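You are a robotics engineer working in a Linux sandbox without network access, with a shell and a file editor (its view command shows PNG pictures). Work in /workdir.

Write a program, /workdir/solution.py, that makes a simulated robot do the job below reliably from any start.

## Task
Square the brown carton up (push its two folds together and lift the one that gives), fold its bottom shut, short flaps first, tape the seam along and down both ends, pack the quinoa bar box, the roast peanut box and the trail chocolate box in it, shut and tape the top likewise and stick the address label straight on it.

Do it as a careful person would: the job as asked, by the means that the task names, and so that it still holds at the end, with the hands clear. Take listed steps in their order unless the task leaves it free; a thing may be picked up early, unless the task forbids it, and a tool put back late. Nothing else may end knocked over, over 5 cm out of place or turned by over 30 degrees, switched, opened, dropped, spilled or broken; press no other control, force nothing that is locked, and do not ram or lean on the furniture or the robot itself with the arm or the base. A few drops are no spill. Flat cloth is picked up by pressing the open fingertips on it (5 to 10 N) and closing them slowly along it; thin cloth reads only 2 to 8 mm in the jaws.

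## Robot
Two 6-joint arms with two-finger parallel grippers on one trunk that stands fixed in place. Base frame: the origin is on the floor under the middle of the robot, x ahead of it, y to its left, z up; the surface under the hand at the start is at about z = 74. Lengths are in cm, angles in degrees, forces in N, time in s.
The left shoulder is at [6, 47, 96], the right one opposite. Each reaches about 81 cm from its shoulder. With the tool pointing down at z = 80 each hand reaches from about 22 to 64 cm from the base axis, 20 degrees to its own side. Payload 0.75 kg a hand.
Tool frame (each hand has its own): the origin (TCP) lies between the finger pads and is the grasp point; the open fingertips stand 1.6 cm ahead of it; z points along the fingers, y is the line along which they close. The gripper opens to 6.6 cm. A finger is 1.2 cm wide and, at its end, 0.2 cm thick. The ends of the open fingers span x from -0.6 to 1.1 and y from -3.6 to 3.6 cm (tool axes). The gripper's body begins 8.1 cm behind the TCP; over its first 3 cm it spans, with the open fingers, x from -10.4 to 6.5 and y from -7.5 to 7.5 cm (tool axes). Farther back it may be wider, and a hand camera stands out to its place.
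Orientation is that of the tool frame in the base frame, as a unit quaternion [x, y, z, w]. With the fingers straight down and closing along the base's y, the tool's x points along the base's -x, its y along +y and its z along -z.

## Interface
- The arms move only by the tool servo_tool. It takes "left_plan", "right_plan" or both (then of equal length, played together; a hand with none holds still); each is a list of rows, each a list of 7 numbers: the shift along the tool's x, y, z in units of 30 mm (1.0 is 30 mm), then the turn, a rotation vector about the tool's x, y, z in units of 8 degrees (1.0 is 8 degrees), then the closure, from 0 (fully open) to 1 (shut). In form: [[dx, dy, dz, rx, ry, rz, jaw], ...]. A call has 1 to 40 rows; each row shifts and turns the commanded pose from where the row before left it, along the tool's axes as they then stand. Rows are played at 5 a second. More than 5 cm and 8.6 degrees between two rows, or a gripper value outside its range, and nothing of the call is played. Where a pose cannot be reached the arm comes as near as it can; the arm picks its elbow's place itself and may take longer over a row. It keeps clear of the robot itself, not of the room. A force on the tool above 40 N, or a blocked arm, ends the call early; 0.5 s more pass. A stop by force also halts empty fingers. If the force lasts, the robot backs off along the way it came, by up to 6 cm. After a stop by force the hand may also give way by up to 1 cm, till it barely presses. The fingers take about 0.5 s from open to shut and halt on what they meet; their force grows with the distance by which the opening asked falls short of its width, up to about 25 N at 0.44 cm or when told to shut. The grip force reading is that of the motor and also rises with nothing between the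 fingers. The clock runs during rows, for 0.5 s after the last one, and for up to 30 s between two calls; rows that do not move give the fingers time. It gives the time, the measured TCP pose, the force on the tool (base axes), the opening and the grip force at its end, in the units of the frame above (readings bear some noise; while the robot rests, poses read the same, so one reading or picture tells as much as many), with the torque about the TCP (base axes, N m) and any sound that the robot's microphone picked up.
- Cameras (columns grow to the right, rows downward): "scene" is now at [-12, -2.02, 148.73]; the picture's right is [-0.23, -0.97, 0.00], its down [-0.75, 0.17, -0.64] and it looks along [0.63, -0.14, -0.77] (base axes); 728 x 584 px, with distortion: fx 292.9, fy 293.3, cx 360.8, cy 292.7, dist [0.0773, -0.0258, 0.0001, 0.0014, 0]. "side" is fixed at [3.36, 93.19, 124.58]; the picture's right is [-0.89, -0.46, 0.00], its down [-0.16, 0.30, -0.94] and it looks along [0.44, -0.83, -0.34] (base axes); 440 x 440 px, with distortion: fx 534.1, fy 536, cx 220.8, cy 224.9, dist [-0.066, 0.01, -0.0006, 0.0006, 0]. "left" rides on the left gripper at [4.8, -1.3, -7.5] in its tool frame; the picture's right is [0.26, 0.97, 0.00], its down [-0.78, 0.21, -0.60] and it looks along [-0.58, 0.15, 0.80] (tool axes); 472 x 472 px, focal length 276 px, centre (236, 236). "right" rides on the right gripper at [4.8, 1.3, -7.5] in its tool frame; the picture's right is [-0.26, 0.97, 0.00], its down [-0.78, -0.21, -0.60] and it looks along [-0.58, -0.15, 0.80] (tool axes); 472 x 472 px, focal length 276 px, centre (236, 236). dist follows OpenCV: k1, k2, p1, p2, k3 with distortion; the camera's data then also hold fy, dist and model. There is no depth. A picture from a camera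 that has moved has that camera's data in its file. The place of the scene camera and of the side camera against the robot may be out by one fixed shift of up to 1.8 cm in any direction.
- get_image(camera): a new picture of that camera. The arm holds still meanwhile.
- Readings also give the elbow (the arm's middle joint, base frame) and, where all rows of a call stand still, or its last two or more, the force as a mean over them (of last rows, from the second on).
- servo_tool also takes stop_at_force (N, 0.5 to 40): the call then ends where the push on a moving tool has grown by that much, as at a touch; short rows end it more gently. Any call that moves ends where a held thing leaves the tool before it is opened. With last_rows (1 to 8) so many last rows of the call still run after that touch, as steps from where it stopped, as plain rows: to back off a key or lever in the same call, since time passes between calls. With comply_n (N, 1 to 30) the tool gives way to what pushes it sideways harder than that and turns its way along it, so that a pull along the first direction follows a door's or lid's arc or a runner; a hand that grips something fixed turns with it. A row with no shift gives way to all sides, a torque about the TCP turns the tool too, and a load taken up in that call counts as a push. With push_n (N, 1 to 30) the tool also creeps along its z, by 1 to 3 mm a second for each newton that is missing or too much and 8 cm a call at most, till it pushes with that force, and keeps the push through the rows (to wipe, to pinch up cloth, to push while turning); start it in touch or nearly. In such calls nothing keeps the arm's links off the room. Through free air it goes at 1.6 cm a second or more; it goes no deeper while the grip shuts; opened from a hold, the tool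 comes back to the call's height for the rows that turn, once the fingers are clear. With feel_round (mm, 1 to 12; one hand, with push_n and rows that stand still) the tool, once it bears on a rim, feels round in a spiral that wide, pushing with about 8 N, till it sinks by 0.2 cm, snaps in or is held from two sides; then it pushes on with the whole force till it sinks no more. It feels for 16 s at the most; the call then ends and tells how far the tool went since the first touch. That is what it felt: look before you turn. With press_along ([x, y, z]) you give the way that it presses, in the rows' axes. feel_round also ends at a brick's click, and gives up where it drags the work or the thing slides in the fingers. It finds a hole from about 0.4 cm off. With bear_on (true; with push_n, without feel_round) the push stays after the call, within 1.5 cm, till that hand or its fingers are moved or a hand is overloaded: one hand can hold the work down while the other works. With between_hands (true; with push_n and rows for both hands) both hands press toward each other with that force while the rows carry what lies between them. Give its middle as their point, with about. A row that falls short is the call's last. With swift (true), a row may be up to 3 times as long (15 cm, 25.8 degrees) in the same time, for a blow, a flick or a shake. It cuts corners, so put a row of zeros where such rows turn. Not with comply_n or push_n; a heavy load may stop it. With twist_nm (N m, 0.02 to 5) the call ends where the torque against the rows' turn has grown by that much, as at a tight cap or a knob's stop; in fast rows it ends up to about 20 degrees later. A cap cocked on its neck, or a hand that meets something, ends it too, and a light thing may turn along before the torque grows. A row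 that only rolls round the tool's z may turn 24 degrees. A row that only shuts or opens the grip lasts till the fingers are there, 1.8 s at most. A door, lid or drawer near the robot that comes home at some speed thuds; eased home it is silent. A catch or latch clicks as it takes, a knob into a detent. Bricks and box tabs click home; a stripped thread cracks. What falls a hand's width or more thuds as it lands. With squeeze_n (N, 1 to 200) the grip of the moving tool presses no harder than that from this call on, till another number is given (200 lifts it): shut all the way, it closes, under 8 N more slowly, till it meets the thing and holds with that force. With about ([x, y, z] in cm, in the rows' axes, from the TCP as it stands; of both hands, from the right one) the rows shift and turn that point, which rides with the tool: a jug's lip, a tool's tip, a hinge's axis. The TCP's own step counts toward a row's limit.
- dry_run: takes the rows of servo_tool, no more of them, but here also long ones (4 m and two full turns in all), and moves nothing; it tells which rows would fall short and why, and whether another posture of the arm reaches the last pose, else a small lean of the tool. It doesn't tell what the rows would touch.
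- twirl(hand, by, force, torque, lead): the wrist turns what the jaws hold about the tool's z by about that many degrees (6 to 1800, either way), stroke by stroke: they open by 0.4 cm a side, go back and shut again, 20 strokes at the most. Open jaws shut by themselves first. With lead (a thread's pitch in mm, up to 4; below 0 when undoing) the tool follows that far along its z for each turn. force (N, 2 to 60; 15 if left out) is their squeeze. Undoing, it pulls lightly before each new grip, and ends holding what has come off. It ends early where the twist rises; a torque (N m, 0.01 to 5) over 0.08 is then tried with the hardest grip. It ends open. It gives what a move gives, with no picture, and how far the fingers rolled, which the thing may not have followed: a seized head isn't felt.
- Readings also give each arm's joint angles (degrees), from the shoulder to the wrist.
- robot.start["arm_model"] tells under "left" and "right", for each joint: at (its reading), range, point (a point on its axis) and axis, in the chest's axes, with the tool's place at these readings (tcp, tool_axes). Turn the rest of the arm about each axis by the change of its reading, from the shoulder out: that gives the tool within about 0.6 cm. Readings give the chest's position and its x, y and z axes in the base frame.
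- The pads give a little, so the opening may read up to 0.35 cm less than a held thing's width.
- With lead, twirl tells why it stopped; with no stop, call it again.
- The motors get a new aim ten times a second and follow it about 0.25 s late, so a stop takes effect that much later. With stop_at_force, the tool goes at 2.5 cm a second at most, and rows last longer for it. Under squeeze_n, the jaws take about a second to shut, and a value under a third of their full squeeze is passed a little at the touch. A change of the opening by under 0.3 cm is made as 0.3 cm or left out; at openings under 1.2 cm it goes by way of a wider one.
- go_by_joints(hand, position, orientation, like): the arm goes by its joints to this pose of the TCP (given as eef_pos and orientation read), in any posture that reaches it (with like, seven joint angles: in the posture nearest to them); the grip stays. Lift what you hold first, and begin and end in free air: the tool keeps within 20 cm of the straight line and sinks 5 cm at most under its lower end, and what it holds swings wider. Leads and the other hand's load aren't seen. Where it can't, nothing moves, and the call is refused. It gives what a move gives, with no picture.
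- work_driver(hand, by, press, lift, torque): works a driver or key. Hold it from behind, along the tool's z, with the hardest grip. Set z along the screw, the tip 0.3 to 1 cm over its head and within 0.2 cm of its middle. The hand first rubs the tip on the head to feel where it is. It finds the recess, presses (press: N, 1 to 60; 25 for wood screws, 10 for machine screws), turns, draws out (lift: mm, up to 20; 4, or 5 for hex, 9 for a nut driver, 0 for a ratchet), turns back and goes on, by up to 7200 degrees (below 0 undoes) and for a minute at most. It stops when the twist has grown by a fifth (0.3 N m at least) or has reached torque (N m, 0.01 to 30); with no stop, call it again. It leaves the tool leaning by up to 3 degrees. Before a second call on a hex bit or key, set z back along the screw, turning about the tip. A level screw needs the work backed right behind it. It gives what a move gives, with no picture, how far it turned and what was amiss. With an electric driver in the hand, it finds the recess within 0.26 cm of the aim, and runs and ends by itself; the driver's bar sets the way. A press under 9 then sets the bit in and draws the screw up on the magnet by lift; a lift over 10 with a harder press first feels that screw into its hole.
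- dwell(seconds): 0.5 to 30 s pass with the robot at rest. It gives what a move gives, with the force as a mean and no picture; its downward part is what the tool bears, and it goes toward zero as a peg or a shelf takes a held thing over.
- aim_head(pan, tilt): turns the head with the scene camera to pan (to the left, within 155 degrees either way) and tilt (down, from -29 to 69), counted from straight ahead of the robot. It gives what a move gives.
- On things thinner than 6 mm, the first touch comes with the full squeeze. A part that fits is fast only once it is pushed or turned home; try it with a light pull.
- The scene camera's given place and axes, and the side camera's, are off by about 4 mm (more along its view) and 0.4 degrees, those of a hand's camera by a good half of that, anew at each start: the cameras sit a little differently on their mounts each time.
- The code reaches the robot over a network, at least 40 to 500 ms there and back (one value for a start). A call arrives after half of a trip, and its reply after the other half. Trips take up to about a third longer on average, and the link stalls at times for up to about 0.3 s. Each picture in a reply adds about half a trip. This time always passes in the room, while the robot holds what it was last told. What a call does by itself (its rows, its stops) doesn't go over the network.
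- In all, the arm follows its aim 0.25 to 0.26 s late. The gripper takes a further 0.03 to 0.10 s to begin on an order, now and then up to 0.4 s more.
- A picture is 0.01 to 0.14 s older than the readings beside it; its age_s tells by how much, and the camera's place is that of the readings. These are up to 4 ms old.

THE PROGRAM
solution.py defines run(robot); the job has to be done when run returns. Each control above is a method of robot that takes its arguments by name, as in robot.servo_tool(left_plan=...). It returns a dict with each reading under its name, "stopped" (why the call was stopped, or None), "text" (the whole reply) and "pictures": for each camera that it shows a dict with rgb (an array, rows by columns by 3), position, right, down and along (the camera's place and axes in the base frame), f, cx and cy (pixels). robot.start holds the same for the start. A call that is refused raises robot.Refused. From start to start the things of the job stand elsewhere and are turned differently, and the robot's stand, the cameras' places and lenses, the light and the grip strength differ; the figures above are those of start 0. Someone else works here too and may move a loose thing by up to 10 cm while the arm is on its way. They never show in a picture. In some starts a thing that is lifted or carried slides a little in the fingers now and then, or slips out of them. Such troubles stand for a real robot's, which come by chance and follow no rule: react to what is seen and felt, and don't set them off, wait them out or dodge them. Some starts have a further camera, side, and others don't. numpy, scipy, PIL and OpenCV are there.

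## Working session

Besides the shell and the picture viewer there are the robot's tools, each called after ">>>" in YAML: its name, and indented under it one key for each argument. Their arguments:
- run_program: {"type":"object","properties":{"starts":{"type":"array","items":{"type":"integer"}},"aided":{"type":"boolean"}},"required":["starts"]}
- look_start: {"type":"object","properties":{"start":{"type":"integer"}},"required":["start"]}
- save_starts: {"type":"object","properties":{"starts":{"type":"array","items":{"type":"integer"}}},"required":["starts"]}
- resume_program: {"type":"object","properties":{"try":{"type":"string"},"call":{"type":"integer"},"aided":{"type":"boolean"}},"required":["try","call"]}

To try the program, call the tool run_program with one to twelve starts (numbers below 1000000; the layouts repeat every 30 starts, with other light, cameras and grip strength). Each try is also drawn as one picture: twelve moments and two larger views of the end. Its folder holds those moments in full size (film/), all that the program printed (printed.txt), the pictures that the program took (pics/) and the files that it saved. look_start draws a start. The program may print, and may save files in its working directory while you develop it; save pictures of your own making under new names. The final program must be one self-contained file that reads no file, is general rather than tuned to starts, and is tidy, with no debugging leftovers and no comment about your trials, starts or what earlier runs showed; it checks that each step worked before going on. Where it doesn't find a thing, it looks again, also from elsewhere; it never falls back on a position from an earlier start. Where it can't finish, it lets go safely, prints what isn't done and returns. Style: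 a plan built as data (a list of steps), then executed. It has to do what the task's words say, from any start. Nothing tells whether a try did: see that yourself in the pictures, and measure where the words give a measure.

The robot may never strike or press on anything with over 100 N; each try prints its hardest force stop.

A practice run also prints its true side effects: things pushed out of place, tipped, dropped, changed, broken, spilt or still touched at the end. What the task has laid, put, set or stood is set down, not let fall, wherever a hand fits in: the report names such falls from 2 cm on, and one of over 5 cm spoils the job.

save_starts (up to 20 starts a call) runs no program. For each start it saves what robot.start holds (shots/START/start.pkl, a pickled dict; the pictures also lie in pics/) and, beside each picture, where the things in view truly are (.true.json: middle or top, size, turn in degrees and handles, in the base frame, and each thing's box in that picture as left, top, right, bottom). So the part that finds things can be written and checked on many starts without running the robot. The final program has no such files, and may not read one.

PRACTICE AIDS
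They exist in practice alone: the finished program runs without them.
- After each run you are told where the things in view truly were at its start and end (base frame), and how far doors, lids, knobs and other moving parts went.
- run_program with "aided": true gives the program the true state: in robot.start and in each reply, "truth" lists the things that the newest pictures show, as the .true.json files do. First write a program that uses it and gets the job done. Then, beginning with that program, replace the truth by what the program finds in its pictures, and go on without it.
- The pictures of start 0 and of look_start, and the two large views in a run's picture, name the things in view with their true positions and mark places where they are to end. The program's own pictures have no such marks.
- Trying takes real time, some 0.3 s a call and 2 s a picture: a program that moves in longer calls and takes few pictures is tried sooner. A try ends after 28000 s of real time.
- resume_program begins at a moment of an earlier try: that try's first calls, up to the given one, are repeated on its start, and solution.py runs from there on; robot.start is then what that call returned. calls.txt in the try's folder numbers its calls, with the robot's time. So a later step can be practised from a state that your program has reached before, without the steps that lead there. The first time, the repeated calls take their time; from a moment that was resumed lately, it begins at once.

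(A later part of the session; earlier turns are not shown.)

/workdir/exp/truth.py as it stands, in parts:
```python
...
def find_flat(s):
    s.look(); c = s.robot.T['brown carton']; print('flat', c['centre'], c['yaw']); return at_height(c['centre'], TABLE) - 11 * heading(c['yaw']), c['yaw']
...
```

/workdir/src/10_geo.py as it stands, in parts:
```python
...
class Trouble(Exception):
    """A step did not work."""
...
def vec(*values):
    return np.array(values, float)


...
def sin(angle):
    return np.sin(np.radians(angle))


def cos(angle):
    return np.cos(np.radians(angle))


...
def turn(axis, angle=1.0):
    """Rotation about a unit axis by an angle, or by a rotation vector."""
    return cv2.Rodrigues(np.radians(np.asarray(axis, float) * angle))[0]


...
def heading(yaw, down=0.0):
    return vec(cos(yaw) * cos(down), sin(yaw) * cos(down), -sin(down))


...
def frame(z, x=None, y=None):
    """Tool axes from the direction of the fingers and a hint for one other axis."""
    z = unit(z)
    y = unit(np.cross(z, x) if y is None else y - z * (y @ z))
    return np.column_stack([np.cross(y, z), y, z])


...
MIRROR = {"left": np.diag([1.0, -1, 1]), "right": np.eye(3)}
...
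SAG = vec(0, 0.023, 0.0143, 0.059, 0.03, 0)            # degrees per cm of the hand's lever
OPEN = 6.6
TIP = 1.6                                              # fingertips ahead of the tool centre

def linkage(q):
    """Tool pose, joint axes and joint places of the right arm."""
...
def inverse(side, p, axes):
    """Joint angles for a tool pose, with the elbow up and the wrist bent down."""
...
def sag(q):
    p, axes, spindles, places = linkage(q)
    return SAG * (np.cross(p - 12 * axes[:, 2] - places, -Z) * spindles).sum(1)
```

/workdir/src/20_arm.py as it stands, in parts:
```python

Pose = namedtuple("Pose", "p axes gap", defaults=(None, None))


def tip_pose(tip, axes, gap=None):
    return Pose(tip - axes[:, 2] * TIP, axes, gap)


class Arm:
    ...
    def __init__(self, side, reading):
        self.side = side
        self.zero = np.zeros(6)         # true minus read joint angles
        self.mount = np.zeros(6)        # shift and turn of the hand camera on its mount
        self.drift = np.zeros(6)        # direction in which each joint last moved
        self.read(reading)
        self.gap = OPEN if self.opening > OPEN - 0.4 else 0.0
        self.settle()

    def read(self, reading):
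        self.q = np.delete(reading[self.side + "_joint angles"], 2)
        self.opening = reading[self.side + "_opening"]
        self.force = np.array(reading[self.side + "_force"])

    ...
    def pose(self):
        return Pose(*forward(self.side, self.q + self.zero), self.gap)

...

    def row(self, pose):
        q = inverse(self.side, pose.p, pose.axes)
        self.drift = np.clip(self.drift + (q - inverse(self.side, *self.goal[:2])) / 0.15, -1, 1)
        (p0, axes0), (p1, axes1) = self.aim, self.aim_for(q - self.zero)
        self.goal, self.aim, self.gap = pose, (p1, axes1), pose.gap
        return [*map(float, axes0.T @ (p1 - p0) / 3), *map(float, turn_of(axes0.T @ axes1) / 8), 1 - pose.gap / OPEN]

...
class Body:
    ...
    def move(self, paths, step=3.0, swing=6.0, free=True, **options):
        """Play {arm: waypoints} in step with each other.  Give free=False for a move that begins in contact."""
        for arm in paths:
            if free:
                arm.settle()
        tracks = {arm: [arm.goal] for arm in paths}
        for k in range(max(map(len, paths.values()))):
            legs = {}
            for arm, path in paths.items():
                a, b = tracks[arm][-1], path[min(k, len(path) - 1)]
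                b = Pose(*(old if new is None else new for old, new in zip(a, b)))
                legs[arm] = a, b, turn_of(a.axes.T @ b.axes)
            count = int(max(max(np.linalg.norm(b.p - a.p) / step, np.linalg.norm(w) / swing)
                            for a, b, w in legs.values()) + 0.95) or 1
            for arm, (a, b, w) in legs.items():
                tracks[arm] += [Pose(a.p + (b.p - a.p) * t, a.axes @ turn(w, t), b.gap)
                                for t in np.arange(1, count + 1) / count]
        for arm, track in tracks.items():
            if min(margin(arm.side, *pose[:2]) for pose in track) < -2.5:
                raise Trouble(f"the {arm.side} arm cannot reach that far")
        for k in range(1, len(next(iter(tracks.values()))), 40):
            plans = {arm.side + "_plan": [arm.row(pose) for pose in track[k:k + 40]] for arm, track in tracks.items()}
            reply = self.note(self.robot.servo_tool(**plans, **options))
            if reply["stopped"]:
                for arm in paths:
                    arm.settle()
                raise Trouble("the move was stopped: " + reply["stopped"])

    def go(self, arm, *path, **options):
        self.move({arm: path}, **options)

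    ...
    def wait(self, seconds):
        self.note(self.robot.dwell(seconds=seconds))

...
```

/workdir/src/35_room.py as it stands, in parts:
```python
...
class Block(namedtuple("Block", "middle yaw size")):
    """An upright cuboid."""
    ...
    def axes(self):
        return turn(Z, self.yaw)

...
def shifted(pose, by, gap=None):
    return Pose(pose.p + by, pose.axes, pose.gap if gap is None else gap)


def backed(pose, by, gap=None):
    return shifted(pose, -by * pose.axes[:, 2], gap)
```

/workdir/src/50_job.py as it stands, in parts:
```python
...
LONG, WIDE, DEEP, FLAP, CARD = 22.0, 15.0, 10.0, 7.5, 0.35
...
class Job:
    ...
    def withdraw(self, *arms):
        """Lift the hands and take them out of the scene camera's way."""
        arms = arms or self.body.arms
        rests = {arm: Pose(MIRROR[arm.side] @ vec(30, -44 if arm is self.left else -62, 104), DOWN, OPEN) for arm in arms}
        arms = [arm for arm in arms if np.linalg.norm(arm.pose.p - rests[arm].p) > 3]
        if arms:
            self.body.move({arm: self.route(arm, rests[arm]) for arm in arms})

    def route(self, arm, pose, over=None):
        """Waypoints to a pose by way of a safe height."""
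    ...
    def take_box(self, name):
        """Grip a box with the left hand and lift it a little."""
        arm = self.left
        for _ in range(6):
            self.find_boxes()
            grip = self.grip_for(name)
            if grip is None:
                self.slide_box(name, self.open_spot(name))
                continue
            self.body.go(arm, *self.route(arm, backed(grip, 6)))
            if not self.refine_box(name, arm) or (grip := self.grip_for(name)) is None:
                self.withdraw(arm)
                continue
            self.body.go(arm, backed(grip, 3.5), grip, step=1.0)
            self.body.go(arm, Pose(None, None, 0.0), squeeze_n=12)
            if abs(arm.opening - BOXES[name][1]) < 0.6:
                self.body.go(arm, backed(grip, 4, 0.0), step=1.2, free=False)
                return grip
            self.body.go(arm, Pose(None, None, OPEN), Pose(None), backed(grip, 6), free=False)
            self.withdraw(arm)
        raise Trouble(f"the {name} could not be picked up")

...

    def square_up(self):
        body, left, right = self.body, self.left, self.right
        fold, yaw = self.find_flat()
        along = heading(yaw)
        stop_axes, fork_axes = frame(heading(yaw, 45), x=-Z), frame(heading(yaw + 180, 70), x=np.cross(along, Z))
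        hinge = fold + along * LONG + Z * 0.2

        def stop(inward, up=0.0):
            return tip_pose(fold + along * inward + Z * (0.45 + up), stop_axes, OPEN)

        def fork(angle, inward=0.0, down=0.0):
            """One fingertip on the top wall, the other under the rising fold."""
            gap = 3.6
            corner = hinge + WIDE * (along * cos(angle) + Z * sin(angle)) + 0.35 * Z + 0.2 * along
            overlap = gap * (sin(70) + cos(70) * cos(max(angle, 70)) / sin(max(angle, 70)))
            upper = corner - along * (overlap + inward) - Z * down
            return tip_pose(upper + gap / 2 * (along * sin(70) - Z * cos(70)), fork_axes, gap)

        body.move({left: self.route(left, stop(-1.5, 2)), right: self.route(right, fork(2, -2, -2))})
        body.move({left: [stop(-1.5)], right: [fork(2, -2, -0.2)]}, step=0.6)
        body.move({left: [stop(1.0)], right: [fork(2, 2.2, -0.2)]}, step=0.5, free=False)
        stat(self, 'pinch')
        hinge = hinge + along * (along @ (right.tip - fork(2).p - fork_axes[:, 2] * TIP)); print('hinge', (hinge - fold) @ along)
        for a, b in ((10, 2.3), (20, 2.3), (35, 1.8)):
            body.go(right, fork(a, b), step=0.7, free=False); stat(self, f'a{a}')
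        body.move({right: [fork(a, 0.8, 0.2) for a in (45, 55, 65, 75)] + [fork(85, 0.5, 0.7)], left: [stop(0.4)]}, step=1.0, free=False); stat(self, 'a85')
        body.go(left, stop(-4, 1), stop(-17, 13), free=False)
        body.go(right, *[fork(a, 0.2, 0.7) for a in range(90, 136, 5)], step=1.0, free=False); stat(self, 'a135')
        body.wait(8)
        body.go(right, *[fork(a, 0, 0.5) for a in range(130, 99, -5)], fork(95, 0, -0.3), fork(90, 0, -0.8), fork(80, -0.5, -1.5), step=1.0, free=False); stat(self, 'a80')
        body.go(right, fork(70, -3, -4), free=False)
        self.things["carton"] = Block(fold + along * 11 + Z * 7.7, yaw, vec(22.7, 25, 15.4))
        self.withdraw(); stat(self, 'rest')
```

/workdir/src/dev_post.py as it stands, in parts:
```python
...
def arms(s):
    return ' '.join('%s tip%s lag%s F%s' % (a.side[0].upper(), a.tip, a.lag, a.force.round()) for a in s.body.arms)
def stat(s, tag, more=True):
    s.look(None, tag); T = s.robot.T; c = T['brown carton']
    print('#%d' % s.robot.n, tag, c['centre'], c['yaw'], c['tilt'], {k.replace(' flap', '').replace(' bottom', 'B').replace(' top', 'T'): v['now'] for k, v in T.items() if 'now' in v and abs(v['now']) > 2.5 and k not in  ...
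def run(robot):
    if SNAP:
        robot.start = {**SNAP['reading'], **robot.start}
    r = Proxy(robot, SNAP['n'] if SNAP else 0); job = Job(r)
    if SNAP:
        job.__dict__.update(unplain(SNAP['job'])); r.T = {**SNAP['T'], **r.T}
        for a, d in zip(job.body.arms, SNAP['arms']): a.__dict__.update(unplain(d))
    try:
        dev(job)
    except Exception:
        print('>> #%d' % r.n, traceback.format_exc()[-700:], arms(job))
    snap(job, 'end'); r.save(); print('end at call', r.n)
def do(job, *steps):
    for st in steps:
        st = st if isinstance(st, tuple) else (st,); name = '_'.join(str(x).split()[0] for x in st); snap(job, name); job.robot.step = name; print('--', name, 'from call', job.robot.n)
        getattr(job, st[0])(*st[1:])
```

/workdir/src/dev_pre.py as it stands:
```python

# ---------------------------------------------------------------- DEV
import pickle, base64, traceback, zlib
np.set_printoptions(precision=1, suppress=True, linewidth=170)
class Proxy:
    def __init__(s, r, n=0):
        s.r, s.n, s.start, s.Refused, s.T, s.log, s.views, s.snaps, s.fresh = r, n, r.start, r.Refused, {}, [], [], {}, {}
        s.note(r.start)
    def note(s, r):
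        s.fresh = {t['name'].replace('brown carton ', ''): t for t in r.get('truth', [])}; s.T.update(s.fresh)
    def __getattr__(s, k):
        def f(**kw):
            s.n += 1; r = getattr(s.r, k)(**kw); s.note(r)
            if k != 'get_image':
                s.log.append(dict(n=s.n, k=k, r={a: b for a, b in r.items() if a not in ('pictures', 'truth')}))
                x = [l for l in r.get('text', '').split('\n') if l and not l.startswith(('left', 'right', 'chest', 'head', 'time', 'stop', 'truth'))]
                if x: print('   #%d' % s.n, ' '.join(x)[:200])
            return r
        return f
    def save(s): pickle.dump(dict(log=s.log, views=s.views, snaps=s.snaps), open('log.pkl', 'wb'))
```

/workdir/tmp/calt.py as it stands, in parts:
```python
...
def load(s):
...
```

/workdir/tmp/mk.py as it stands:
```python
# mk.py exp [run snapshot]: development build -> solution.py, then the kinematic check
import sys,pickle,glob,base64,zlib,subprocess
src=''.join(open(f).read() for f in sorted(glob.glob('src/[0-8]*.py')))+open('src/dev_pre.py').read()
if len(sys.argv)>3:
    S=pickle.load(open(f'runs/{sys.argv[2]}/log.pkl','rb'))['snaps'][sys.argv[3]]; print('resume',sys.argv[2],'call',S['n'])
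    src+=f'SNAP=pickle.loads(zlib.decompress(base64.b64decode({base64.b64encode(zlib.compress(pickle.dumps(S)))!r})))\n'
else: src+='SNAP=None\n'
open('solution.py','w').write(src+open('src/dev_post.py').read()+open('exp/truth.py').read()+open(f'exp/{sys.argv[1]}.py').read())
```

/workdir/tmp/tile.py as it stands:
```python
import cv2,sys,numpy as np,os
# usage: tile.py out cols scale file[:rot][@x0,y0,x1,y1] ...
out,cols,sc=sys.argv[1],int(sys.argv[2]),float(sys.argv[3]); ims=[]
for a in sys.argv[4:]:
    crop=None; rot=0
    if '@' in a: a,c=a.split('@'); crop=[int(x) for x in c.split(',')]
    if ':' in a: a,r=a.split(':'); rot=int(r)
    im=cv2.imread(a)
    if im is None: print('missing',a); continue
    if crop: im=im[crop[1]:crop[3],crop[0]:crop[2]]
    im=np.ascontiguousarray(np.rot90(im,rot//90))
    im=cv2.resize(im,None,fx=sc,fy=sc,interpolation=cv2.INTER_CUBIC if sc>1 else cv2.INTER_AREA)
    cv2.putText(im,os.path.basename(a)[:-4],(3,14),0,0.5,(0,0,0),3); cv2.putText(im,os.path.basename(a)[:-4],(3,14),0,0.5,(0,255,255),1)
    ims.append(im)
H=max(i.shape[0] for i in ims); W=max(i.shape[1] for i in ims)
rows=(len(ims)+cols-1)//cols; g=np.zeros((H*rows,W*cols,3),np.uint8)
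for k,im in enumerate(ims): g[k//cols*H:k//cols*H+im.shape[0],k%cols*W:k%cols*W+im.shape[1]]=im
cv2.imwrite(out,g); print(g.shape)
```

```bash
cd /workdir && sed -i "s/s.r, s.n, s.start, s.Refused, s.T, s.log, s.views, s.snaps, s.fresh = r, n, r.start, r.Refused, {}, \[\], \[\], {}, {}/s.r, s.n, s.start, s.Refused, s.T, s.log, s.views, s.snaps, s.fresh, s.step = r, n, r.start, r.Refused, {}, [], [], {}, {}, ''/" src/dev_pre.py && cat tmp/trk.py | head -40; grep -n "log" exp/lib0.py | head
```

```text
exec(open('exp/lib0.py').read())
from scipy.optimize import least_squares
data=[]
for i,s in enumerate((3,0,1)):
    rec=pickle.load(open(f'runs/021_start{s}/rec.pkl','rb'))
    for k_,h in enumerate(HANDS):
        p0=fk(h,rec[0][h][0][0])[0]
        for r in rec:
            Q,q,(p,R),F,T=r[h]; e=q-Q[-1]
            # play model: where each joint lies in its dead band
            f=V(.1,.75,.5,.25,.25,.2); st=np.zeros(6)
            for a,b_ in zip(Q,Q[1:]): st=np.clip(st+(b_-a)/f,-1,1)
            P,Rr,ax,pt=fk(h,Q[-1],True); g=(np.cross(P-Rr[:,2]*12-pt,-Z)*ax).sum(1); Ji=np.linalg.inv(jac(h,Q[-1]))
            B=np.degrees(Ji@np.block([[np.eye(3),-np.cross(np.eye(3),P-p0)*np.pi/180],[np.zeros((3,3)),np.eye(3)*np.pi/180]]))
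            ok=np.ptp(Q,axis=0)>3*f
            data.append((i*2+k_,e,st,g,B,ok,Q[-1],jac(h,Q[-1]),np.r_[F,np.array(T)*100]))
def design(d):
    i,e,st,g,B,ok,q,J,W=d; A=np.zeros((6,36+18)); A[:,6*i:6*i+6]=B; A[:,36:42]=np.diag(st); A[:,42:48]=np.diag(g/30); A[:,48:54]=np.eye(6)*1e-3; return A
A=np.vstack([design(d)[d[5]] for d in data]); y=np.concatenate([d[1][d[5]] for d in data])
w=np.linalg.solve(A.T@A+np.eye(54)*.01,A.T@y); print(w[:36].reshape(6,6)); print('fric',w[36:42],'grav',w[42:48])
for i in range(6):
    r=np.array([np.where(d[5],d[1]-design(d)@w,np.nan) for d in data if d[0]==i]); st=np.array([d[2] for d in data if d[0]==i])
    pe=np.array([d[7][:3]@np.radians(np.where(d[5],d[1]-design(d)@w,0)) for d in data if d[0]==i])
    print(i,np.nanstd(r,0),np.nanmean(r*st,0),'pos',pe.std(0),np.abs(pe).max(0))
# joint torque reading against the dead band state
T=np.array([d[7].T@d[8] for d in data]); E=np.array([d[1]-design(d)[:,:36]@w[:36] for d in data])
for j in range(6): k=np.polyfit(E[:,j],T[:,j],1); print(j,k,np.std(T[:,j]-np.polyval(k,E[:,j])),T[:,j].std())
52:        s.r=robot; s.last=robot.start; s.cmd={}; s.jaw={}; s.log=[]; s.T={}; s.quiet=False
90:            s.log.append(dict(n=s.ncall,jaw=dict(s.jaw),tag=tag,cmd=dict(s.cmd),r={k:v for k,v in s.last.items() if k not in('pictures',)}))
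96:            s.log[-1]['cmd']=dict(s.cmd)
110:        s.cmd[h]=(V(*p),R); s.show(h,tag); s.log.append(dict(n=s.ncall,jaw=dict(s.jaw),tag=tag,cmd=dict(s.cmd),r={k:v for k,v in s.last.items() if k!='pictures'}))
113:        s.log.append(dict(n=s.ncall,jaw=dict(s.jaw),tag=name,cmd=dict(s.cmd),r={k:v for k,v in r.items() if k not in('pictures',)},cam=cam,pic={k:v for k,v in p.items() if k!='rgb'}))
123:    def save(s): pickle.dump(s.log,open('log.pkl','wb'))
```

```bash
cd /workdir && cat > tmp/comp.py <<'E'
import pickle,glob,numpy as np
exec(''.join(open(f).read() for f in ('src/10_geo.py',)))
np.set_printoptions(precision=3,suppress=True,linewidth=170)
E=[];T=[]
for f in sorted(glob.glob('runs/0[12][0-9]_start3/log.pkl')):
    L=pickle.load(open(f,'rb'))
    if not isinstance(L,list): continue
    for e in L:
        if 'cam' in e or e['r'].get('stopped'): continue
        for h in('left','right'):
            r=e['r']; q=np.delete(r[h+'_joint angles'],2); p,R=e['cmd'][h]
            qc=inverse(h,np.array(p),R)
            if abs(qc-q).max()>15 or q[4]<15: continue
            M=MIRROR[h]; P,A,sp,pl=linkage(q); F=M@r[h+'_force']; tq=-(M@r[h+'_torque']) if h=='left' else np.array(r[h+'_torque'])
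            tau=(sp*(np.cross((P-pl)/100,F)+tq)).sum(1)
            E.append(q-qc-sag(q)); T.append(tau)
E=np.array(E);T=np.array(T); print(len(E))
for j in range(6):
    w=np.ones(len(E))
    for _ in range(8):
        k=np.polyfit(T[:,j],E[:,j],1,w=w); r=E[:,j]-np.polyval(k,T[:,j]); s=1.5*np.median(abs(r)); w=1/np.sqrt(1+(r/s/2)**2)
    print(j,'deg/Nm',k,'res',round(s,3),'tau range',np.percentile(T[:,j],[2,98]),'kp',57.3/k[0])
E
python3 tmp/comp.py
```

```text
Traceback (most recent call last):
  File "/workdir/tmp/comp.py", line 6, in <module>
    L=pickle.load(open(f,'rb'))
EOFError: Ran out of input
```

```bash
cd /workdir && rm runs/024_start3/log.pkl; python3 tmp/comp.py
```

```text
354
0 deg/Nm [ 0.734 -0.06 ] res 0.374 tau range [-4.581  0.78 ] kp 78.0805143726617
1 deg/Nm [ 0.319 -0.771] res 0.87 tau range [-5.209  1.476] kp 179.392518951205
2 deg/Nm [ 0.343 -0.325] res 0.309 tau range [-3.192  1.901] kp 166.83025765392975
3 deg/Nm [0.71  0.135] res 0.484 tau range [-1.235  0.812] kp 80.65031162599155
4 deg/Nm [0.092 0.153] res 0.312 tau range [-1.392  1.907] kp 624.2798577341347
5 deg/Nm [ 4.541 -0.07 ] res 0.405 tau range [-0.314  0.071] kp 12.617801573949214
```

```bash
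cd /workdir && cat > tmp/comp.py <<'E'
import pickle,glob,numpy as np
exec(''.join(open(f).read() for f in ('src/10_geo.py',)))
np.set_printoptions(precision=3,suppress=True,linewidth=170)
E=[];T=[]
for f in sorted(glob.glob('runs/0[012][0-9]_start3/log.pkl')):
    try: L=pickle.load(open(f,'rb'))
    except Exception: continue
    if not isinstance(L,list): continue
    for h in('left','right'):
        last=None
        for e in L:
            if 'cam' in e: continue
            r=e['r']
            if r.get('stopped') or h not in e['cmd']: last=None; continue
            q=np.delete(r[h+'_joint angles'],2); p,R=e['cmd'][h]
            qc=inverse(h,np.array(p),R)
            if abs(qc-q).max()>15 or q[4]<15: last=None; continue
            M=MIRROR[h]; P,A,sp,pl=linkage(q); F=M@r[h+'_force']; tq=-(M@r[h+'_torque']) if h=='left' else np.array(r[h+'_torque'])
            tau=(sp*(np.cross((P-pl)/100,F)+tq)).sum(1); cur=(q-qc-sag(q),tau,q)
            if last is not None and abs(q-last[2]).max()<12 and abs(q-last[2]).max()>0.01: E.append(cur[0]-last[0]); T.append(cur[1]-last[1])
            last=cur
E=np.array(E);T=np.array(T); print(len(E))
for j in range(6):
    w=np.ones(len(E))
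    for _ in range(8):
        k=(w*T[:,j]*E[:,j]).sum()/(w*T[:,j]**2).sum(); r=E[:,j]-k*T[:,j]; s=1.5*np.median(abs(r)); w=1/(1+(r/s/2)**2)
    print(j,'deg/Nm %.3f'%k,'res',round(s,3),'tau range',np.percentile(T[:,j],[2,98]),'E range',np.percentile(E[:,j],[2,98]),'kp',57.3/k)
E
python3 tmp/comp.py
```

```text
261
0 deg/Nm 0.219 res 0.189 tau range [-2.109  1.377] E range [-1.65   0.756] kp 261.9091173541267
1 deg/Nm 0.185 res 0.263 tau range [-4.237  3.925] E range [-1.819  1.678] kp 310.37614202488453
2 deg/Nm 0.332 res 0.235 tau range [-3.485  3.392] E range [-1.304  1.364] kp 172.80816326093117
3 deg/Nm 0.313 res 0.15 tau range [-0.636  0.78 ] E range [-0.757  0.572] kp 183.07430623400722
4 deg/Nm -0.012 res 0.224 tau range [-2.114  2.035] E range [-0.677  0.738] kp -4647.145782880563
5 deg/Nm 3.294 res 0.258 tau range [-0.155  0.209] E range [-1.028  1.03 ] kp 17.39291903808477
```

```bash
cd /workdir && python3 - <<'E'
s=open('src/dev_pre.py').read()
s=s.replace("s.log.append(dict(n=s.n, k=k, r=","s.log.append(dict(n=s.n, k=k, aim={a.side: a.aim for a in s.arms}, goal={a.side: tuple(a.goal) for a in s.arms}, r=")
open('src/dev_pre.py','w').write(s)
s=open('src/dev_post.py').read()
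s=s.replace("job = Job(r)\n","job = Job(r); r.arms = job.body.arms\n")
open('src/dev_post.py','w').write(s)
s=open('src/50_job.py').read()
i=s.index("    def square_up(self):")
s=s[:i]+'''    def square_up(self):
        body, left, right = self.body, self.left, self.right
        fold, yaw = self.find_flat()
        along = heading(yaw)
        stop_axes, push_axes = frame(heading(yaw, 45), x=-Z), frame(heading(yaw + 180, 45), x=-Z)
        drag_axes = frame(heading(yaw, 60), x=-Z)

        def rim(angle, far):
            """A point of the upper wall while the short walls stand at an angle."""
            return fold + along * (far + WIDE * cos(angle)) + Z * (CARD + WIDE * sin(angle))

        def stop(inward, up=0.0):
            return tip_pose(fold + along * inward + Z * (0.5 + up), stop_axes, OPEN)

        def push(angle, inward, down=0.0):
            return tip_pose(rim(angle, LONG + 0.3 - inward) - Z * down, push_axes, OPEN)

        def drag(angle, down):
            return tip_pose(rim(angle, 8) + Z * (0.8 - down), drag_axes, OPEN)

        body.move({left: self.route(left, stop(-2.5, 2)), right: self.route(right, push(2, -2.5, -2))})
        body.move({left: [stop(-2.5)], right: [push(2, -2.5, 0.15)]}, step=0.6)
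        body.move({left: [stop(0.5)], right: [push(2, 2.0, 0.15)]}, step=0.5, free=False); stat(self, 'pinch')
        span = np.linalg.norm(left.tip - right.tip)
        for angle, inward in ((28, 1.0), (36, 1.5), (44, 2.2)):
            body.move({left: [stop(inward)], right: [push(angle - 14, 2.0), push(angle, 2.0)]}, step=0.7, free=False)
            stat(self, f'a{angle}'); print(span - np.linalg.norm(left.tip - right.tip))
            if span - np.linalg.norm(left.tip - right.tip) > (angle / 28) ** 2 * 0.7:
                break
        else:
            raise Trouble("the carton does not open")
        body.move({left: [stop(0.2)], right: [push(50, 1.1), push(60, 1.0, 0.1), push(70, 0.9, 0.3), push(84, 0.6, 0.8)]},
                  step=1.0, free=False); stat(self, 'a85')
        body.go(left, stop(-4, 1), shifted(backed(drag(84, 0), 4), -12 * along), backed(drag(84, 0), 3), free=False)
        body.go(left, drag(84, 0.8), step=0.7); stat(self, 'top')
        body.go(right, backed(right.pose, 5), free=False); stat(self, 'handed')
        body.go(left, *[drag(angle, 0.8) for angle in range(90, 136, 5)], step=1.0, free=False); stat(self, 'a135')
        body.wait(10)
        body.go(left, *[drag(angle, 0.5) for angle in range(130, 94, -5)], drag(90, -0.3), drag(85, -1.5), step=1.0, free=False)
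        stat(self, 'back')
        self.things["carton"] = Block(fold + along * 11 + Z * 7.7, yaw, vec(22.7, 25, 15.4))
        self.withdraw(); stat(self, 'rest')
'''
open('src/50_job.py','w').write(s)
E
cat > exp/f2.py <<'E'
def dev(job):
    do(job,'square_up'); job.body.wait(10); stat(job,'later')
E
python3 tmp/mk.py f2 022_start3 end && python3 tmp/fake.py | tail -3
```

```text
resume 022_start3 call 102
 L tip[43.7 -0.9 74.5] lag[-0. -0.  0.] F[4. 0. 1.] R tip[ 41.2 -23.8  88.5] lag[-0.  0.  0.] F[-2.  1. -1.]
end at call 111
```

>>> resume_program:
  try: "022_start3"
  call: 102
  aided: true

```text
start 3: the program ran to its end; ended at 230 s after 13 calls; force stops 0; side effects: parcel right is still touched; parcel left is still touched; picture: runs/025_start3/film.png
truly, at the start (base frame, cm): brown carton middle [51.4, -16.3, 74.2], turned -88.0 degrees; quinoa bar box middle [41.2, 2.2, 75.9], turned -38.0 degrees; brown carton inside top [46.9, -16.4, 81.8], turned -88.0 degrees; roast peanut box middle [41.7, 12.8, 76.0], turned -13.0 degrees; trail chocolate box middle [53.0, 5.4, 75.5], turned -83.0 degrees; address label middle [62.7, 4.5, 81.5], turned -84.0 degrees; brown carton back wall middle [51.9, -31.2, 75.1], turned to 178.0 degrees (shut 90.0, open 0.0); brown carton back bottom flap middle [43.0, -31.5, 75.1], turned to 0.0 degrees (shut 90.0, open 0.0); brown carton right bottom flap middle [43.5, -35.0, 74.4], turned to -0.0 degrees (shut 90.0, open 0.0); brown carton back top flap middle [60.7, -31.0, 75.1], turned to 0.0 degrees (shut 90.0, open 0.0); red tape gun middle [51.3, -49.6, 76.9], turned 15.0 degrees; brown carton front bottom flap middle [42.5, -16.5, 74.2], turned to 0.0 degrees (shut 90.0, open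 0.0); brown carton left wall middle [51.3, -12.8, 74.8], turned to 2.0 degrees (shut 90.0, open 0.0); brown carton left bottom flap middle [42.8, -13.0, 74.8], turned to 0.0 degrees (shut 90.0, open 0.0); brown carton front top flap middle [60.3, -16.0, 74.2], turned to 0.0 degrees (shut 90.0, open 0.0); brown carton left top flap middle [59.8, -12.5, 74.8], turned to 0.0 degrees (shut 90.0, open 0.0)
truly, at the end (base frame, cm): brown carton middle [43.2, -10.9, 74.2], turned -96.0 degrees; quinoa bar box middle [46.2, 27.0, 75.9], turned -90.0 degrees; brown carton inside top [38.7, -10.5, 81.8], turned -96.0 degrees; roast peanut box middle [36.9, 26.8, 76.0], turned -90.0 degrees; trail chocolate box middle [56.0, 27.2, 75.5], turned -90.0 degrees; address label middle [62.7, 4.5, 81.5], turned -84.0 degrees; brown carton left wall middle [44.2, -0.5, 81.9], turned to 84.6 degrees (shut 90.0, open 0.0); brown carton right wall middle [42.0, -22.7, 81.8], turned to 84.6 degrees (shut 90.0, open 0.0); brown carton left top flap middle [52.6, -1.3, 81.9], turned to 0.0 degrees (shut 90.0, open 0.0); brown carton left bottom flap middle [35.7, 0.4, 81.9], turned to 0.0 degrees (shut 90.0, open 0.0); brown carton right bottom flap middle [33.6, -21.9, 81.8], turned to -0.0 degrees (shut 90.0, open 0.0); brown carton back wall middle [43.0, -12.3, 89.5], turned to 95.4 degrees (shut 90.0, open 0.0); brown carton right top flap middle [50.5, -23.5, 81.8], turned to -0.0 degrees (shut 90.0, open 0.0); brown carton back bottom flap middle [34.2, -11.4, 89.5], turned to 0.0 degrees (shut 90.0, open 0.0); brown carton front top flap middle [52.0, -11.8, 74.2], turned to 0.0 degrees (shut 90.0, open 0.0); brown carton back top flap middle [51.9, -13.1, 89.5], turned to 0.0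 degrees (shut 90.0, open 0.0)
truly, parts that move: brown carton back wall turns from 90 (shut) to 0 (open) degrees: 178 at the start, 95.4 to 178 on the way, 95.4 at the end; brown carton back bottom flap turns from 90 (shut) to 0 (open) degrees: 0 at the start, 0 to 0 on the way, 0 at the end; brown carton right bottom flap turns from 90 (shut) to 0 (open) degrees: -0 at the start, -0 to -0 on the way, -0 at the end; brown carton back top flap turns from 90 (shut) to 0 (open) degrees: 0 at the start, 0 to 0 on the way, 0 at the end; brown carton front bottom flap turns from 90 (shut) to 0 (open) degrees: 0 at the start, 0 to 0 on the way, 0 at the end; brown carton left wall turns from 90 (shut) to 0 (open) degrees: 2 at the start, 2 to 84.6 on the way, 84.6 at the end; brown carton left bottom flap turns from 90 (shut) to 0 (open) degrees: 0 at the start, 0 to 0 on the way, 0 at the end; brown carton front top flap turns from 90 (shut) to 0 (open) degrees: 0 at the start, 0 to 0 on the way, 0 at the end
-- square_up from call 102
flat [42.5, -11.6, 74.2] -96.0
#107 pinch [42.7, -10.6, 74.2] -96.0 0 {} L tip[44.9 -0.  74.8] lag[-1.3 -1.2 -0.2] F[-5. 13.  8.] R tip[ 40.3 -36.9  74.8] lag[-0.3  1.2 -0.1] F[ 2. -9.  0.]
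#109 a28 [43.1, -10.7, 76.1] -96.0 10 {} L tip[45.2 -0.2 74.7] lag[-1.7 -1.5 -0.2] F[-6. 15.  9.] R tip[ 40.7 -36.4  81.3] lag[-0.5  2.4  0.1] F[ -0. -14.  -1.]
0.060916442090046985
#111 a36 [43.7, -11.1, 74.3] -96.0 0 {'left wall': 35.9} L tip[45.9 -0.1 74.8] lag[-2.3 -2.  -0.3] F[-4. 12.  7.] R tip[ 41.  -35.   83.3] lag[-0.7  2.1 -0.2] F[-1. -7. -2.]
0.9501668272272283
#113 a44 [43.9, -11.4, 74.2] -97.0 0 {'left wall': 46.8} L tip[46.3 -0.5 74.8] lag[-2.8 -2.4 -0.3] F[-4. 16.  9.] R tip[ 41.1 -32.9  85.2] lag[-0.7  1.4 -0.5] F[-3. -7.  2.]
2.6866812261035875
#115 a85 [43.2, -10.9, 74.2] -96.0 0 {'left wall': 84.6} L tip[45.   0.2 74.8] lag[-1.3 -1.1 -0.3] F[ 4.  3. -0.] R tip[ 41.8 -23.8  89.5] lag[-0.5 -0.  -1. ] F[-4. -4. 13.]
>> #115 .wait(10); stat(job,'later')
    ~~^^^^^^^^^^^^^^^^^
  File "solution.py", line 654, in do
    getattr(job, st[0])(*st[1:])
    ~~~~~~~~~~~~~~~~~~~^^^^^^^^^
  File "solution.py", line 587, in square_up
    body.go(left, stop(-4, 1), shifted(backed(drag(84, 0), 4), -12 * along), backed(drag(84, 0), 3), free=False)
    ~~~~~~~^^^^^^^^^^^^^^^^^^^^^^^^^^^^^^^^^^^^^^^^^^^^^^^^^^^^^^^^^^^^^^^^^^^^^^^^^^^^^^^^^^^^^^^^^^^^^^^^^^^^^
  File "solution.py", line 220, in go
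    self.move({arm: path}, **options)
    ~~~~~~~~~^^^^^^^^^^^^^^^^^^^^^^^^
  File "solution.py", line 210, in move
    raise Trouble(f"the {arm.side} arm cannot reach that far")
<run_path>.Trouble: the left arm cannot reach that far
 L tip[45.   0.2 74.8] lag[-1.3 -1.1 -0.3] F[ 4.  3. -0.] R tip[ 41.8 -23.8  89.5] lag[-0.5 -0.  -1. ] F[-4. -4. 13.]
end at call 115
```

```bash
cd /workdir && cat > tmp/comp.py <<'E'
import pickle,glob,sys,numpy as np
exec(open('src/10_geo.py').read())
np.set_printoptions(precision=2,suppress=True,linewidth=170)
for h in('left','right'):
  print(h)
  for e in pickle.load(open(f'runs/{sys.argv[1]}/log.pkl','rb'))['log']:
    r=e['r']; q=np.delete(r[h+'_joint angles'],2); qc=inverse(h,*e['aim'][h])
    M=MIRROR[h]; P,A,sp,pl=linkage(q); F=M@r[h+'_force']; tq=-(M@r[h+'_torque']) if h=='left' else np.array(r[h+'_torque'])
    print(e['n'],q-qc-sag(q),(sp*(np.cross((P-pl)/100,F)+tq)).sum(1),q.round())
E
python3 tmp/comp.py 025_start3
```

```text
left
104 [-0.15 -0.58  0.27 -0.04  0.31  0.39] [ 0.73 -0.12  0.99 -0.2   0.84 -0.03] [  37.   50.   80.   62.   45. -101.]
105 [-0.15 -1.01  0.47 -0.25  0.05  0.57] [-0.   -1.52  0.5  -0.1   0.97  0.01] [  37.   52.   80.   63.   44. -104.]
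106 [-1.82 -1.03  0.55 -0.08  0.67 -1.02] [-2.13 -1.76  1.92 -0.77  1.72 -0.08] [ 38.  54.  74.  61.  44. -99.]
108 [-2.28 -1.1   0.67 -0.12  0.64 -1.12] [-2.47 -2.11  2.19 -0.86  1.99 -0.05] [ 38.  55.  74.  60.  44. -98.]
110 [-3.04 -1.07  0.52 -0.33  0.69 -1.03] [-2.42 -1.88  1.47 -0.71  1.43 -0.09] [ 38.  55.  72.  60.  44. -97.]
112 [-3.57 -1.07  0.53 -0.32  0.64 -1.49] [-3.96 -2.18  1.89 -0.99  1.58 -0.09] [ 38.  56.  71.  59.  44. -96.]
114 [-1.56  0.4  -0.32 -0.19 -0.09 -0.43] [-2.85 -0.04 -0.21 -0.34 -0.65 -0.07] [  38.   54.   75.   61.   43. -100.]
right
104 [ 0.27 -0.64 -0.07  0.29  0.03  0.65] [ 0.28  0.2   0.91 -0.27  0.43  0.01] [ -14.   30.  124.   60.   53. -148.]
105 [ 0.25 -0.74  0.26 -0.27  0.22  0.34] [ 0.35 -0.01  1.03 -0.33  0.6  -0.03] [ -14.   34.  124.   61.   52. -152.]
106 [-1.97  0.58 -0.67 -0.74  0.33 -0.49] [-2.87 -0.52 -1.11 -0.34 -1.12 -0.07] [  -8.   33.  125.   67.   49. -152.]
108 [-3.84  0.69 -0.53 -1.1  -0.15 -1.86] [-4.21  0.18 -0.39 -1.36 -1.65 -0.28] [  -7.   21.  126.   61.   52. -139.]
110 [-3.38  0.44  0.15 -0.81 -0.09 -1.53] [-2.12  0.79  0.72 -1.01 -0.81 -0.11] [  -4.   18.  126.   60.   52. -135.]
112 [-2.23  0.09  0.07 -0.52  0.01 -0.07] [-2.06 -0.48  0.6  -0.74 -0.09  0.03] [  -1.   15.  125.   60.   53. -129.]
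114 [-0.52 -1.51 -0.1   0.59  0.72  0.55] [-0.17 -4.32 -1.44  0.7   1.63  0.2 ] [  14.   12.  119.   61.   49. -114.]
```

```bash
cd /workdir && python3 - <<'E'
s=open('src/10_geo.py').read()
s=s.replace("OPEN = 6.6\n","GIVE = vec(7.2, 2.2, 2.6, 5, 2, 30) / 1000             # degrees per N cm\nOPEN = 6.6\n")
open('src/10_geo.py','w').write(s)
s=open('src/20_arm.py').read()
s=s.replace('''Pose = namedtuple("Pose", "p axes gap", defaults=(None, None))


def tip_pose(tip, axes, gap=None):
    return Pose(tip - axes[:, 2] * TIP, axes, gap)
''','''# A waypoint: tool centre, tool axes, opening (None keeps each as it is) and the force to bear with.
Pose = namedtuple("Pose", "p axes gap push", defaults=(None, None, None, np.zeros(3)))


def tip_pose(tip, axes, gap=None, push=np.zeros(3)):
    return Pose(tip - axes[:, 2] * TIP, axes, gap, push)
''')
s=s.replace('''        self.drift = np.zeros(6)        # direction in which each joint last moved
''','''        self.drift = np.zeros(6)        # direction in which each joint last moved
        self.lever = Z * TIP            # where a push acts, in the tool's axes
''')
s=s.replace('''    def row(self, pose):
        q = inverse(self.side, pose.p, pose.axes)
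        self.drift = np.clip(self.drift + (q - inverse(self.side, *self.goal[:2])) / 0.15, -1, 1)
''','''    def joints_for(self, pose):
        """Joint angles of a pose, wound up so far that the soft joints bear its push."""
        q = inverse(self.side, pose.p, pose.axes)
        spindles, places = linkage(q)[2:]
        point, push = MIRROR[self.side] @ (pose.p + pose.axes @ self.lever), MIRROR[self.side] @ pose.push
        return q + GIVE * (np.cross(point - places, push) * spindles).sum(1)

    def row(self, pose):
        q = self.joints_for(pose)
        self.drift = np.clip(self.drift + (q - self.joints_for(self.goal)) / 0.15, -1, 1)
''')
s=s.replace('''            count = int(max(max(np.linalg.norm(b.p - a.p) / step, np.linalg.norm(w) / swing)
                            for a, b, w in legs.values()) + 0.95) or 1
''','''            count = int(max(max(np.linalg.norm(b.p - a.p) / step, np.linalg.norm(w) / swing,
                                np.linalg.norm(b.push - a.push) / 3) for a, b, w in legs.values()) + 0.95) or 1
''')
s=s.replace("a.axes @ turn(w, t), b.gap)\n","a.axes @ turn(w, t), b.gap, a.push + (b.push - a.push) * t)\n")
s=s.replace("Pose(None, None, ","Pose(gap=")
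open('src/20_arm.py','w').write(s)
s=open('src/50_job.py').read()
s=s.replace("Pose(None, None, ","Pose(gap=").replace("Pose(None)","Pose()")
i=s.index("    def square_up(self):")
s=s[:i]+'''    def square_up(self):
        body, left, right = self.body, self.left, self.right
        fold, yaw = self.find_flat()
        along = heading(yaw)
        left_axes, right_axes = frame(heading(yaw, 45), x=-Z), frame(heading(yaw + 180, 45), x=-Z)

        def rim(angle, far):
            """A point of the upper wall while the short walls stand at an angle."""
            return fold + along * (far + WIDE * cos(angle)) + Z * (CARD + WIDE * sin(angle))

        def stop(force):
            return tip_pose(fold - 0.3 * along + 0.55 * Z, left_axes, OPEN, along * force)

        def lift(angle, force, down=0.0):
            return tip_pose(rim(angle, LONG + 0.3), right_axes, OPEN, -along * force - Z * down)

        def drag(angle, down):
            return tip_pose(rim(angle, 6) + Z * 0.95, left_axes, OPEN, -Z * down)

        beside = {left: shifted(stop(0), -2.5 * along), right: shifted(lift(2, 0), 2.5 * along - 0.2 * Z)}
        body.move({arm: self.route(arm, shifted(pose, 2 * Z)) for arm, pose in beside.items()})
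        body.move({arm: [pose] for arm, pose in beside.items()}, step=0.6)
        body.move({left: [stop(0), stop(12)], right: [lift(1.5, 0), lift(1.5, 12)]}, step=0.5, free=False); stat(self, 'pinch')
        span = np.linalg.norm(left.tip - right.tip)
        for angle, force in ((28, 14), (35, 18), (42, 22)):
            body.move({left: [stop(force)], right: [lift(angle - 7, force), lift(angle, force)]}, step=0.7, free=False)
            stat(self, f'a{angle}'); print(span - np.linalg.norm(left.tip - right.tip))
            if span - np.linalg.norm(left.tip - right.tip) > (angle / 28) ** 2 * 0.6:
                break
        else:
            raise Trouble("the carton does not open")
        rise = ((angle + 4, 8, 0), (55, 6, 1), (70, 5, 4), (84, 3, 8))
        body.move({left: [stop(force) for _, force, _ in rise], right: [lift(*stage) for stage in rise]}, step=1.0, free=False); stat(self, 'a85')
        body.go(left, shifted(stop(0), Z - 4 * along), shifted(drag(84, 0), 3 * Z - 12 * along), shifted(drag(84, 0), 2 * Z), free=False)
        body.go(left, drag(84, 0), drag(84, 9), step=0.7); stat(self, 'top')
        body.go(right, backed(right.pose, 5), free=False); stat(self, 'handed')
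        body.go(left, *[drag(angle, 9) for angle in range(90, 136, 5)], step=1.0, free=False); stat(self, 'a135')
        body.wait(10)
        body.go(left, *[drag(angle, 6) for angle in range(130, 89, -5)], drag(90, 0), shifted(drag(88, 0), 2 * Z), step=1.0, free=False)
        stat(self, 'back')
        self.things["carton"] = Block(fold + along * 11 + Z * 7.7, yaw, vec(22.7, 25, 15.4))
        self.withdraw(); stat(self, 'rest')
'''
open('src/50_job.py','w').write(s)
s=open('src/dev_post.py').read()
s=s.replace("print('>> #%d' % r.n, traceback.format_exc()[-700:], arms(job))","tb = traceback.extract_tb(sys.exc_info()[2]); print('>> #%d' % r.n, repr(sys.exc_info()[1]), [(f.name, f.lineno) for f in tb[3:]], tb[-1].line[:150], arms(job))")
open('src/dev_post.py','w').write(s)
s=open('src/dev_pre.py').read()
s=s.replace("import pickle,","import sys, pickle,")
open('src/dev_pre.py','w').write(s)
s=open('src/dev_post.py').read()
s=s.replace("    try:\n        dev(job)","    try:\n        dev(job)")
open('src/dev_post.py','w').write(s)
E
python3 tmp/mk.py f2 022_start3 end && python3 tmp/fake.py | tail -3
```

```text
resume 022_start3 call 102
kinematics ok
```

>>> resume_program:
  try: "022_start3"
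  call: 102
  aided: true

```text
start 3: the program ran to its end; ended at 270 s after 25 calls; force stops 0; side effects: none; picture: runs/026_start3/film.png
truly, at the start (base frame, cm): brown carton middle [51.4, -16.3, 74.2], turned -88.0 degrees; quinoa bar box middle [41.2, 2.2, 75.9], turned -38.0 degrees; brown carton inside top [46.9, -16.4, 81.8], turned -88.0 degrees; roast peanut box middle [41.7, 12.8, 76.0], turned -13.0 degrees; trail chocolate box middle [53.0, 5.4, 75.5], turned -83.0 degrees; address label middle [62.7, 4.5, 81.5], turned -84.0 degrees; brown carton back wall middle [51.9, -31.2, 75.1], turned to 178.0 degrees (shut 90.0, open 0.0); brown carton back bottom flap middle [43.0, -31.5, 75.1], turned to 0.0 degrees (shut 90.0, open 0.0); brown carton right bottom flap middle [43.5, -35.0, 74.4], turned to -0.0 degrees (shut 90.0, open 0.0); brown carton back top flap middle [60.7, -31.0, 75.1], turned to 0.0 degrees (shut 90.0, open 0.0); red tape gun middle [51.3, -49.6, 76.9], turned 15.0 degrees; brown carton front bottom flap middle [42.5, -16.5, 74.2], turned to 0.0 degrees (shut 90.0, open 0.0); brown carton left wall middle [51.3, -12.8, 74.8], turned to 2.0 degrees (shut 90.0, open 0.0); brown carton left bottom flap middle [42.8, -13.0, 74.8], turned to 0.0 degrees (shut 90.0, open 0.0); brown carton front top flap middle [60.3, -16.0, 74.2], turned to 0.0 degrees (shut 90.0, open 0.0); brown carton left top flap middle [59.8, -12.5, 74.8], turned to 0.0 degrees (shut 90.0, open 0.0)
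truly, at the end (base frame, cm): brown carton middle [41.8, -15.6, 74.2], turned -99.0 degrees; quinoa bar box middle [46.2, 27.0, 75.9], turned -90.0 degrees; brown carton inside top [37.4, -14.9, 81.8], turned -99.0 degrees; roast peanut box middle [36.9, 26.8, 76.0], turned -90.0 degrees; trail chocolate box middle [56.0, 27.2, 75.5], turned -90.0 degrees; address label middle [62.7, 4.5, 81.5], turned -84.0 degrees; red tape gun middle [51.3, -49.6, 76.9], turned 15.0 degrees; brown carton right bottom flap middle [31.7, -25.1, 81.9], turned to -0.0 degrees (shut 90.0, open 0.0); brown carton right wall middle [40.1, -26.4, 81.9], turned to 92.1 degrees (shut 90.0, open 0.0); brown carton right top flap middle [48.5, -27.7, 81.9], turned to -0.0 degrees (shut 90.0, open 0.0)
truly, parts that move: brown carton back wall turns from 90 (shut) to 0 (open) degrees: 178 at the start, 45 to 178 on the way, 87.8 at the end; brown carton back bottom flap turns from 90 (shut) to 0 (open) degrees: 0 at the start, 0 to 0 on the way, -0 at the end; brown carton right bottom flap turns from 90 (shut) to 0 (open) degrees: -0 at the start, -0 to -0 on the way, -0 at the end; brown carton back top flap turns from 90 (shut) to 0 (open) degrees: 0 at the start, 0 to 0 on the way, -0 at the end; brown carton front bottom flap turns from 90 (shut) to 0 (open) degrees: 0 at the start, 0 to 0 on the way, 0 at the end; brown carton left wall turns from 90 (shut) to 0 (open) degrees: 2 at the start, 2 to 135 on the way, 92.2 at the end; brown carton left bottom flap turns from 90 (shut) to 0 (open) degrees: 0 at the start, 0 to 0 on the way, -0 at the end; brown carton front top flap turns from 90 (shut) to 0 (open) degrees: 0 at the start, 0 to 0 on the way, 0 at the end
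-- square_up from call 102
flat [42.5, -11.6, 74.2] -96.0
#107 pinch [42.6, -11.3, 74.2] -96.0 0 {} L tip[43.6 -0.9 75. ] lag[ 0.1  0.5 -0.4] F[-0. 10. -1.] R tip[ 39.7 -37.6  74.8] lag[ 0.  -0.2 -0. ] F[  2. -10.  -2.]
#109 a28 [42.6, -11.2, 76.1] -96.0 10 {} L tip[43.7 -0.9 75. ] lag[ 0.   0.5 -0.5] F[-1. 15. -0.] R tip[ 40.2 -36.9  81.4] lag[-0.3  0.9 -0. ] F[  0. -16.  -0.]
0.12282022018633398
#111 a35 [42.6, -11.5, 74.2] -95.0 0 {'left wall': 38.1} L tip[43.6 -0.9 75. ] lag[ 0.1  0.6 -0.5] F[ 1. 15. -2.] R tip[ 40.2 -34.6  83.5] lag[-0.1 -0.5 -0.5] F[ -2. -12.   3.]
2.0572208165807666
#113 a85 [42.6, -11.6, 74.2] -96.0 0 {'left wall': 85.8} L tip[43.8 -0.5 74.7] lag[-0.1  0.1 -0.1] F[-1.  3.  9.] R tip[ 41.3 -24.2  89.4] lag[-0.1 -0.2 -0.1] F[-4. -3. 11.]
#116 top [42.6, -11.6, 74.2] -96.0 0 {'left wall': 85.9} L tip[43.  -8.3 90.3] lag[-0.1  0.1 -0.1] F[-1.  1. 15.] R tip[ 41.3 -24.1  89.4] lag[-0.1 -0.2 -0.1] F[-3. -5. 10.]
#118 handed [42.6, -11.6, 74.2] -96.0 0 {'left wall': 80.4} L tip[42.9 -8.4 90.3] lag[-0.1  0.2 -0. ] F[ 1. -2. 15.] R tip[ 41.1 -27.6  93. ] lag[-0.2 -0.1 -0.1] F[ 2.  0. -2.]
#120 a135 [42.4, -13.2, 75.5] -96.0 7 {'left wall': 135.0} L tip[44.1  4.4 85.1] lag[-0.  -0.4  0.7] F[2. 0. 2.] R tip[ 41.1 -27.6  93.1] lag[-0.2 -0.1 -0.2] F[ 1.  1. -3.]
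#123 back [41.8, -15.6, 74.2] -99.0 0 {'left wall': 92.2} L tip[43.3 -7.1 92. ] lag[-0.3 -0.1  0.3] F[ 1.  0. -2.] R tip[ 41.1 -27.6  93.1] lag[-0.2 -0.1 -0.2] F[ 1.  0. -2.]
#125 rest [41.8, -15.6, 74.2] -99.0 0 {'left wall': 92.2} L tip[ 29.8  43.9 102.6] lag[ 0.2  0.1 -0.2] F[ 2. -1.  2.] R tip[ 29.8 -62.  102.1] lag[0.2 0.  0.3] F[-2.  1. -2.]
#127 later [41.8, -15.6, 74.2] -99.0 0 {'left wall': 92.2} L tip[ 29.8  44.  102.6] lag[ 0.2  0.  -0.2] F[ 3. -0.  1.] R tip[ 29.8 -62.  102.1] lag[0.2 0.  0.3] F[-3.  2. -2.]
end at call 127
```

```bash
cd /workdir && python3 - <<'E'
import pickle
S=pickle.load(open('runs/026_start3/log.pkl','rb'))
T=S['snaps']['end']['T']
for k in ('brown carton','left wall','inside','left bottom flap'): print(T.get(k))
print(list(T), list(S['views'][-1]['truth']))
E
python3 tmp/tile.py tmp/a.png 2 2 runs/026_start3/{120sa135,125srest}.png@200,200,500,400
```

```text
{'name': 'brown carton', 'centre': [41.8, -15.6, 74.2], 'size': [22.0, 10.1, 0.4], 'yaw': -99.0, 'tilt': 0, 'foot_top_z': [74.0, 74.3]}
{'name': 'brown carton left wall', 'centre': [43.5, -4.3, 81.9], 'moves': 'turns', 'axis': [-0.99, 0.15, 0.0], 'pivot': [43.6, -4.2, 89.4], 'now': 92.2, 'shut_open': [90.0, 0.0]}
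{'name': 'brown carton inside', 'top': [37.4, -14.9, 81.8], 'size': [20.8, 13.8], 'yaw': -99.0}
{'name': 'brown carton left bottom flap', 'centre': [35.1, -3.0, 81.9], 'handles': [[32.2, -2.4, 84.3]], 'moves': 'turns', 'axis': [0.01, 0.04, 1.0], 'pivot': [38.9, -3.5, 81.9], 'now': -0.0, 'shut_open': [90.0, 0.0]}
['brown carton', 'quinoa bar box', 'inside', 'roast peanut box', 'trail chocolate box', 'address label', 'back wall', 'back bottom flap', 'right bottom flap', 'back top flap', 'red tape gun', 'front bottom flap', 'left wall', 'left bottom flap', 'front top flap', 'left top flap', 'label feeder', 'woven napkin', 'right wall', 'right top flap'] ['brown carton', 'quinoa bar box', 'inside', 'roast peanut box', 'trail chocolate box', 'address label', 'red tape gun', 'right bottom flap', 'right wall', 'right top flap']
(400, 1200, 3)
```

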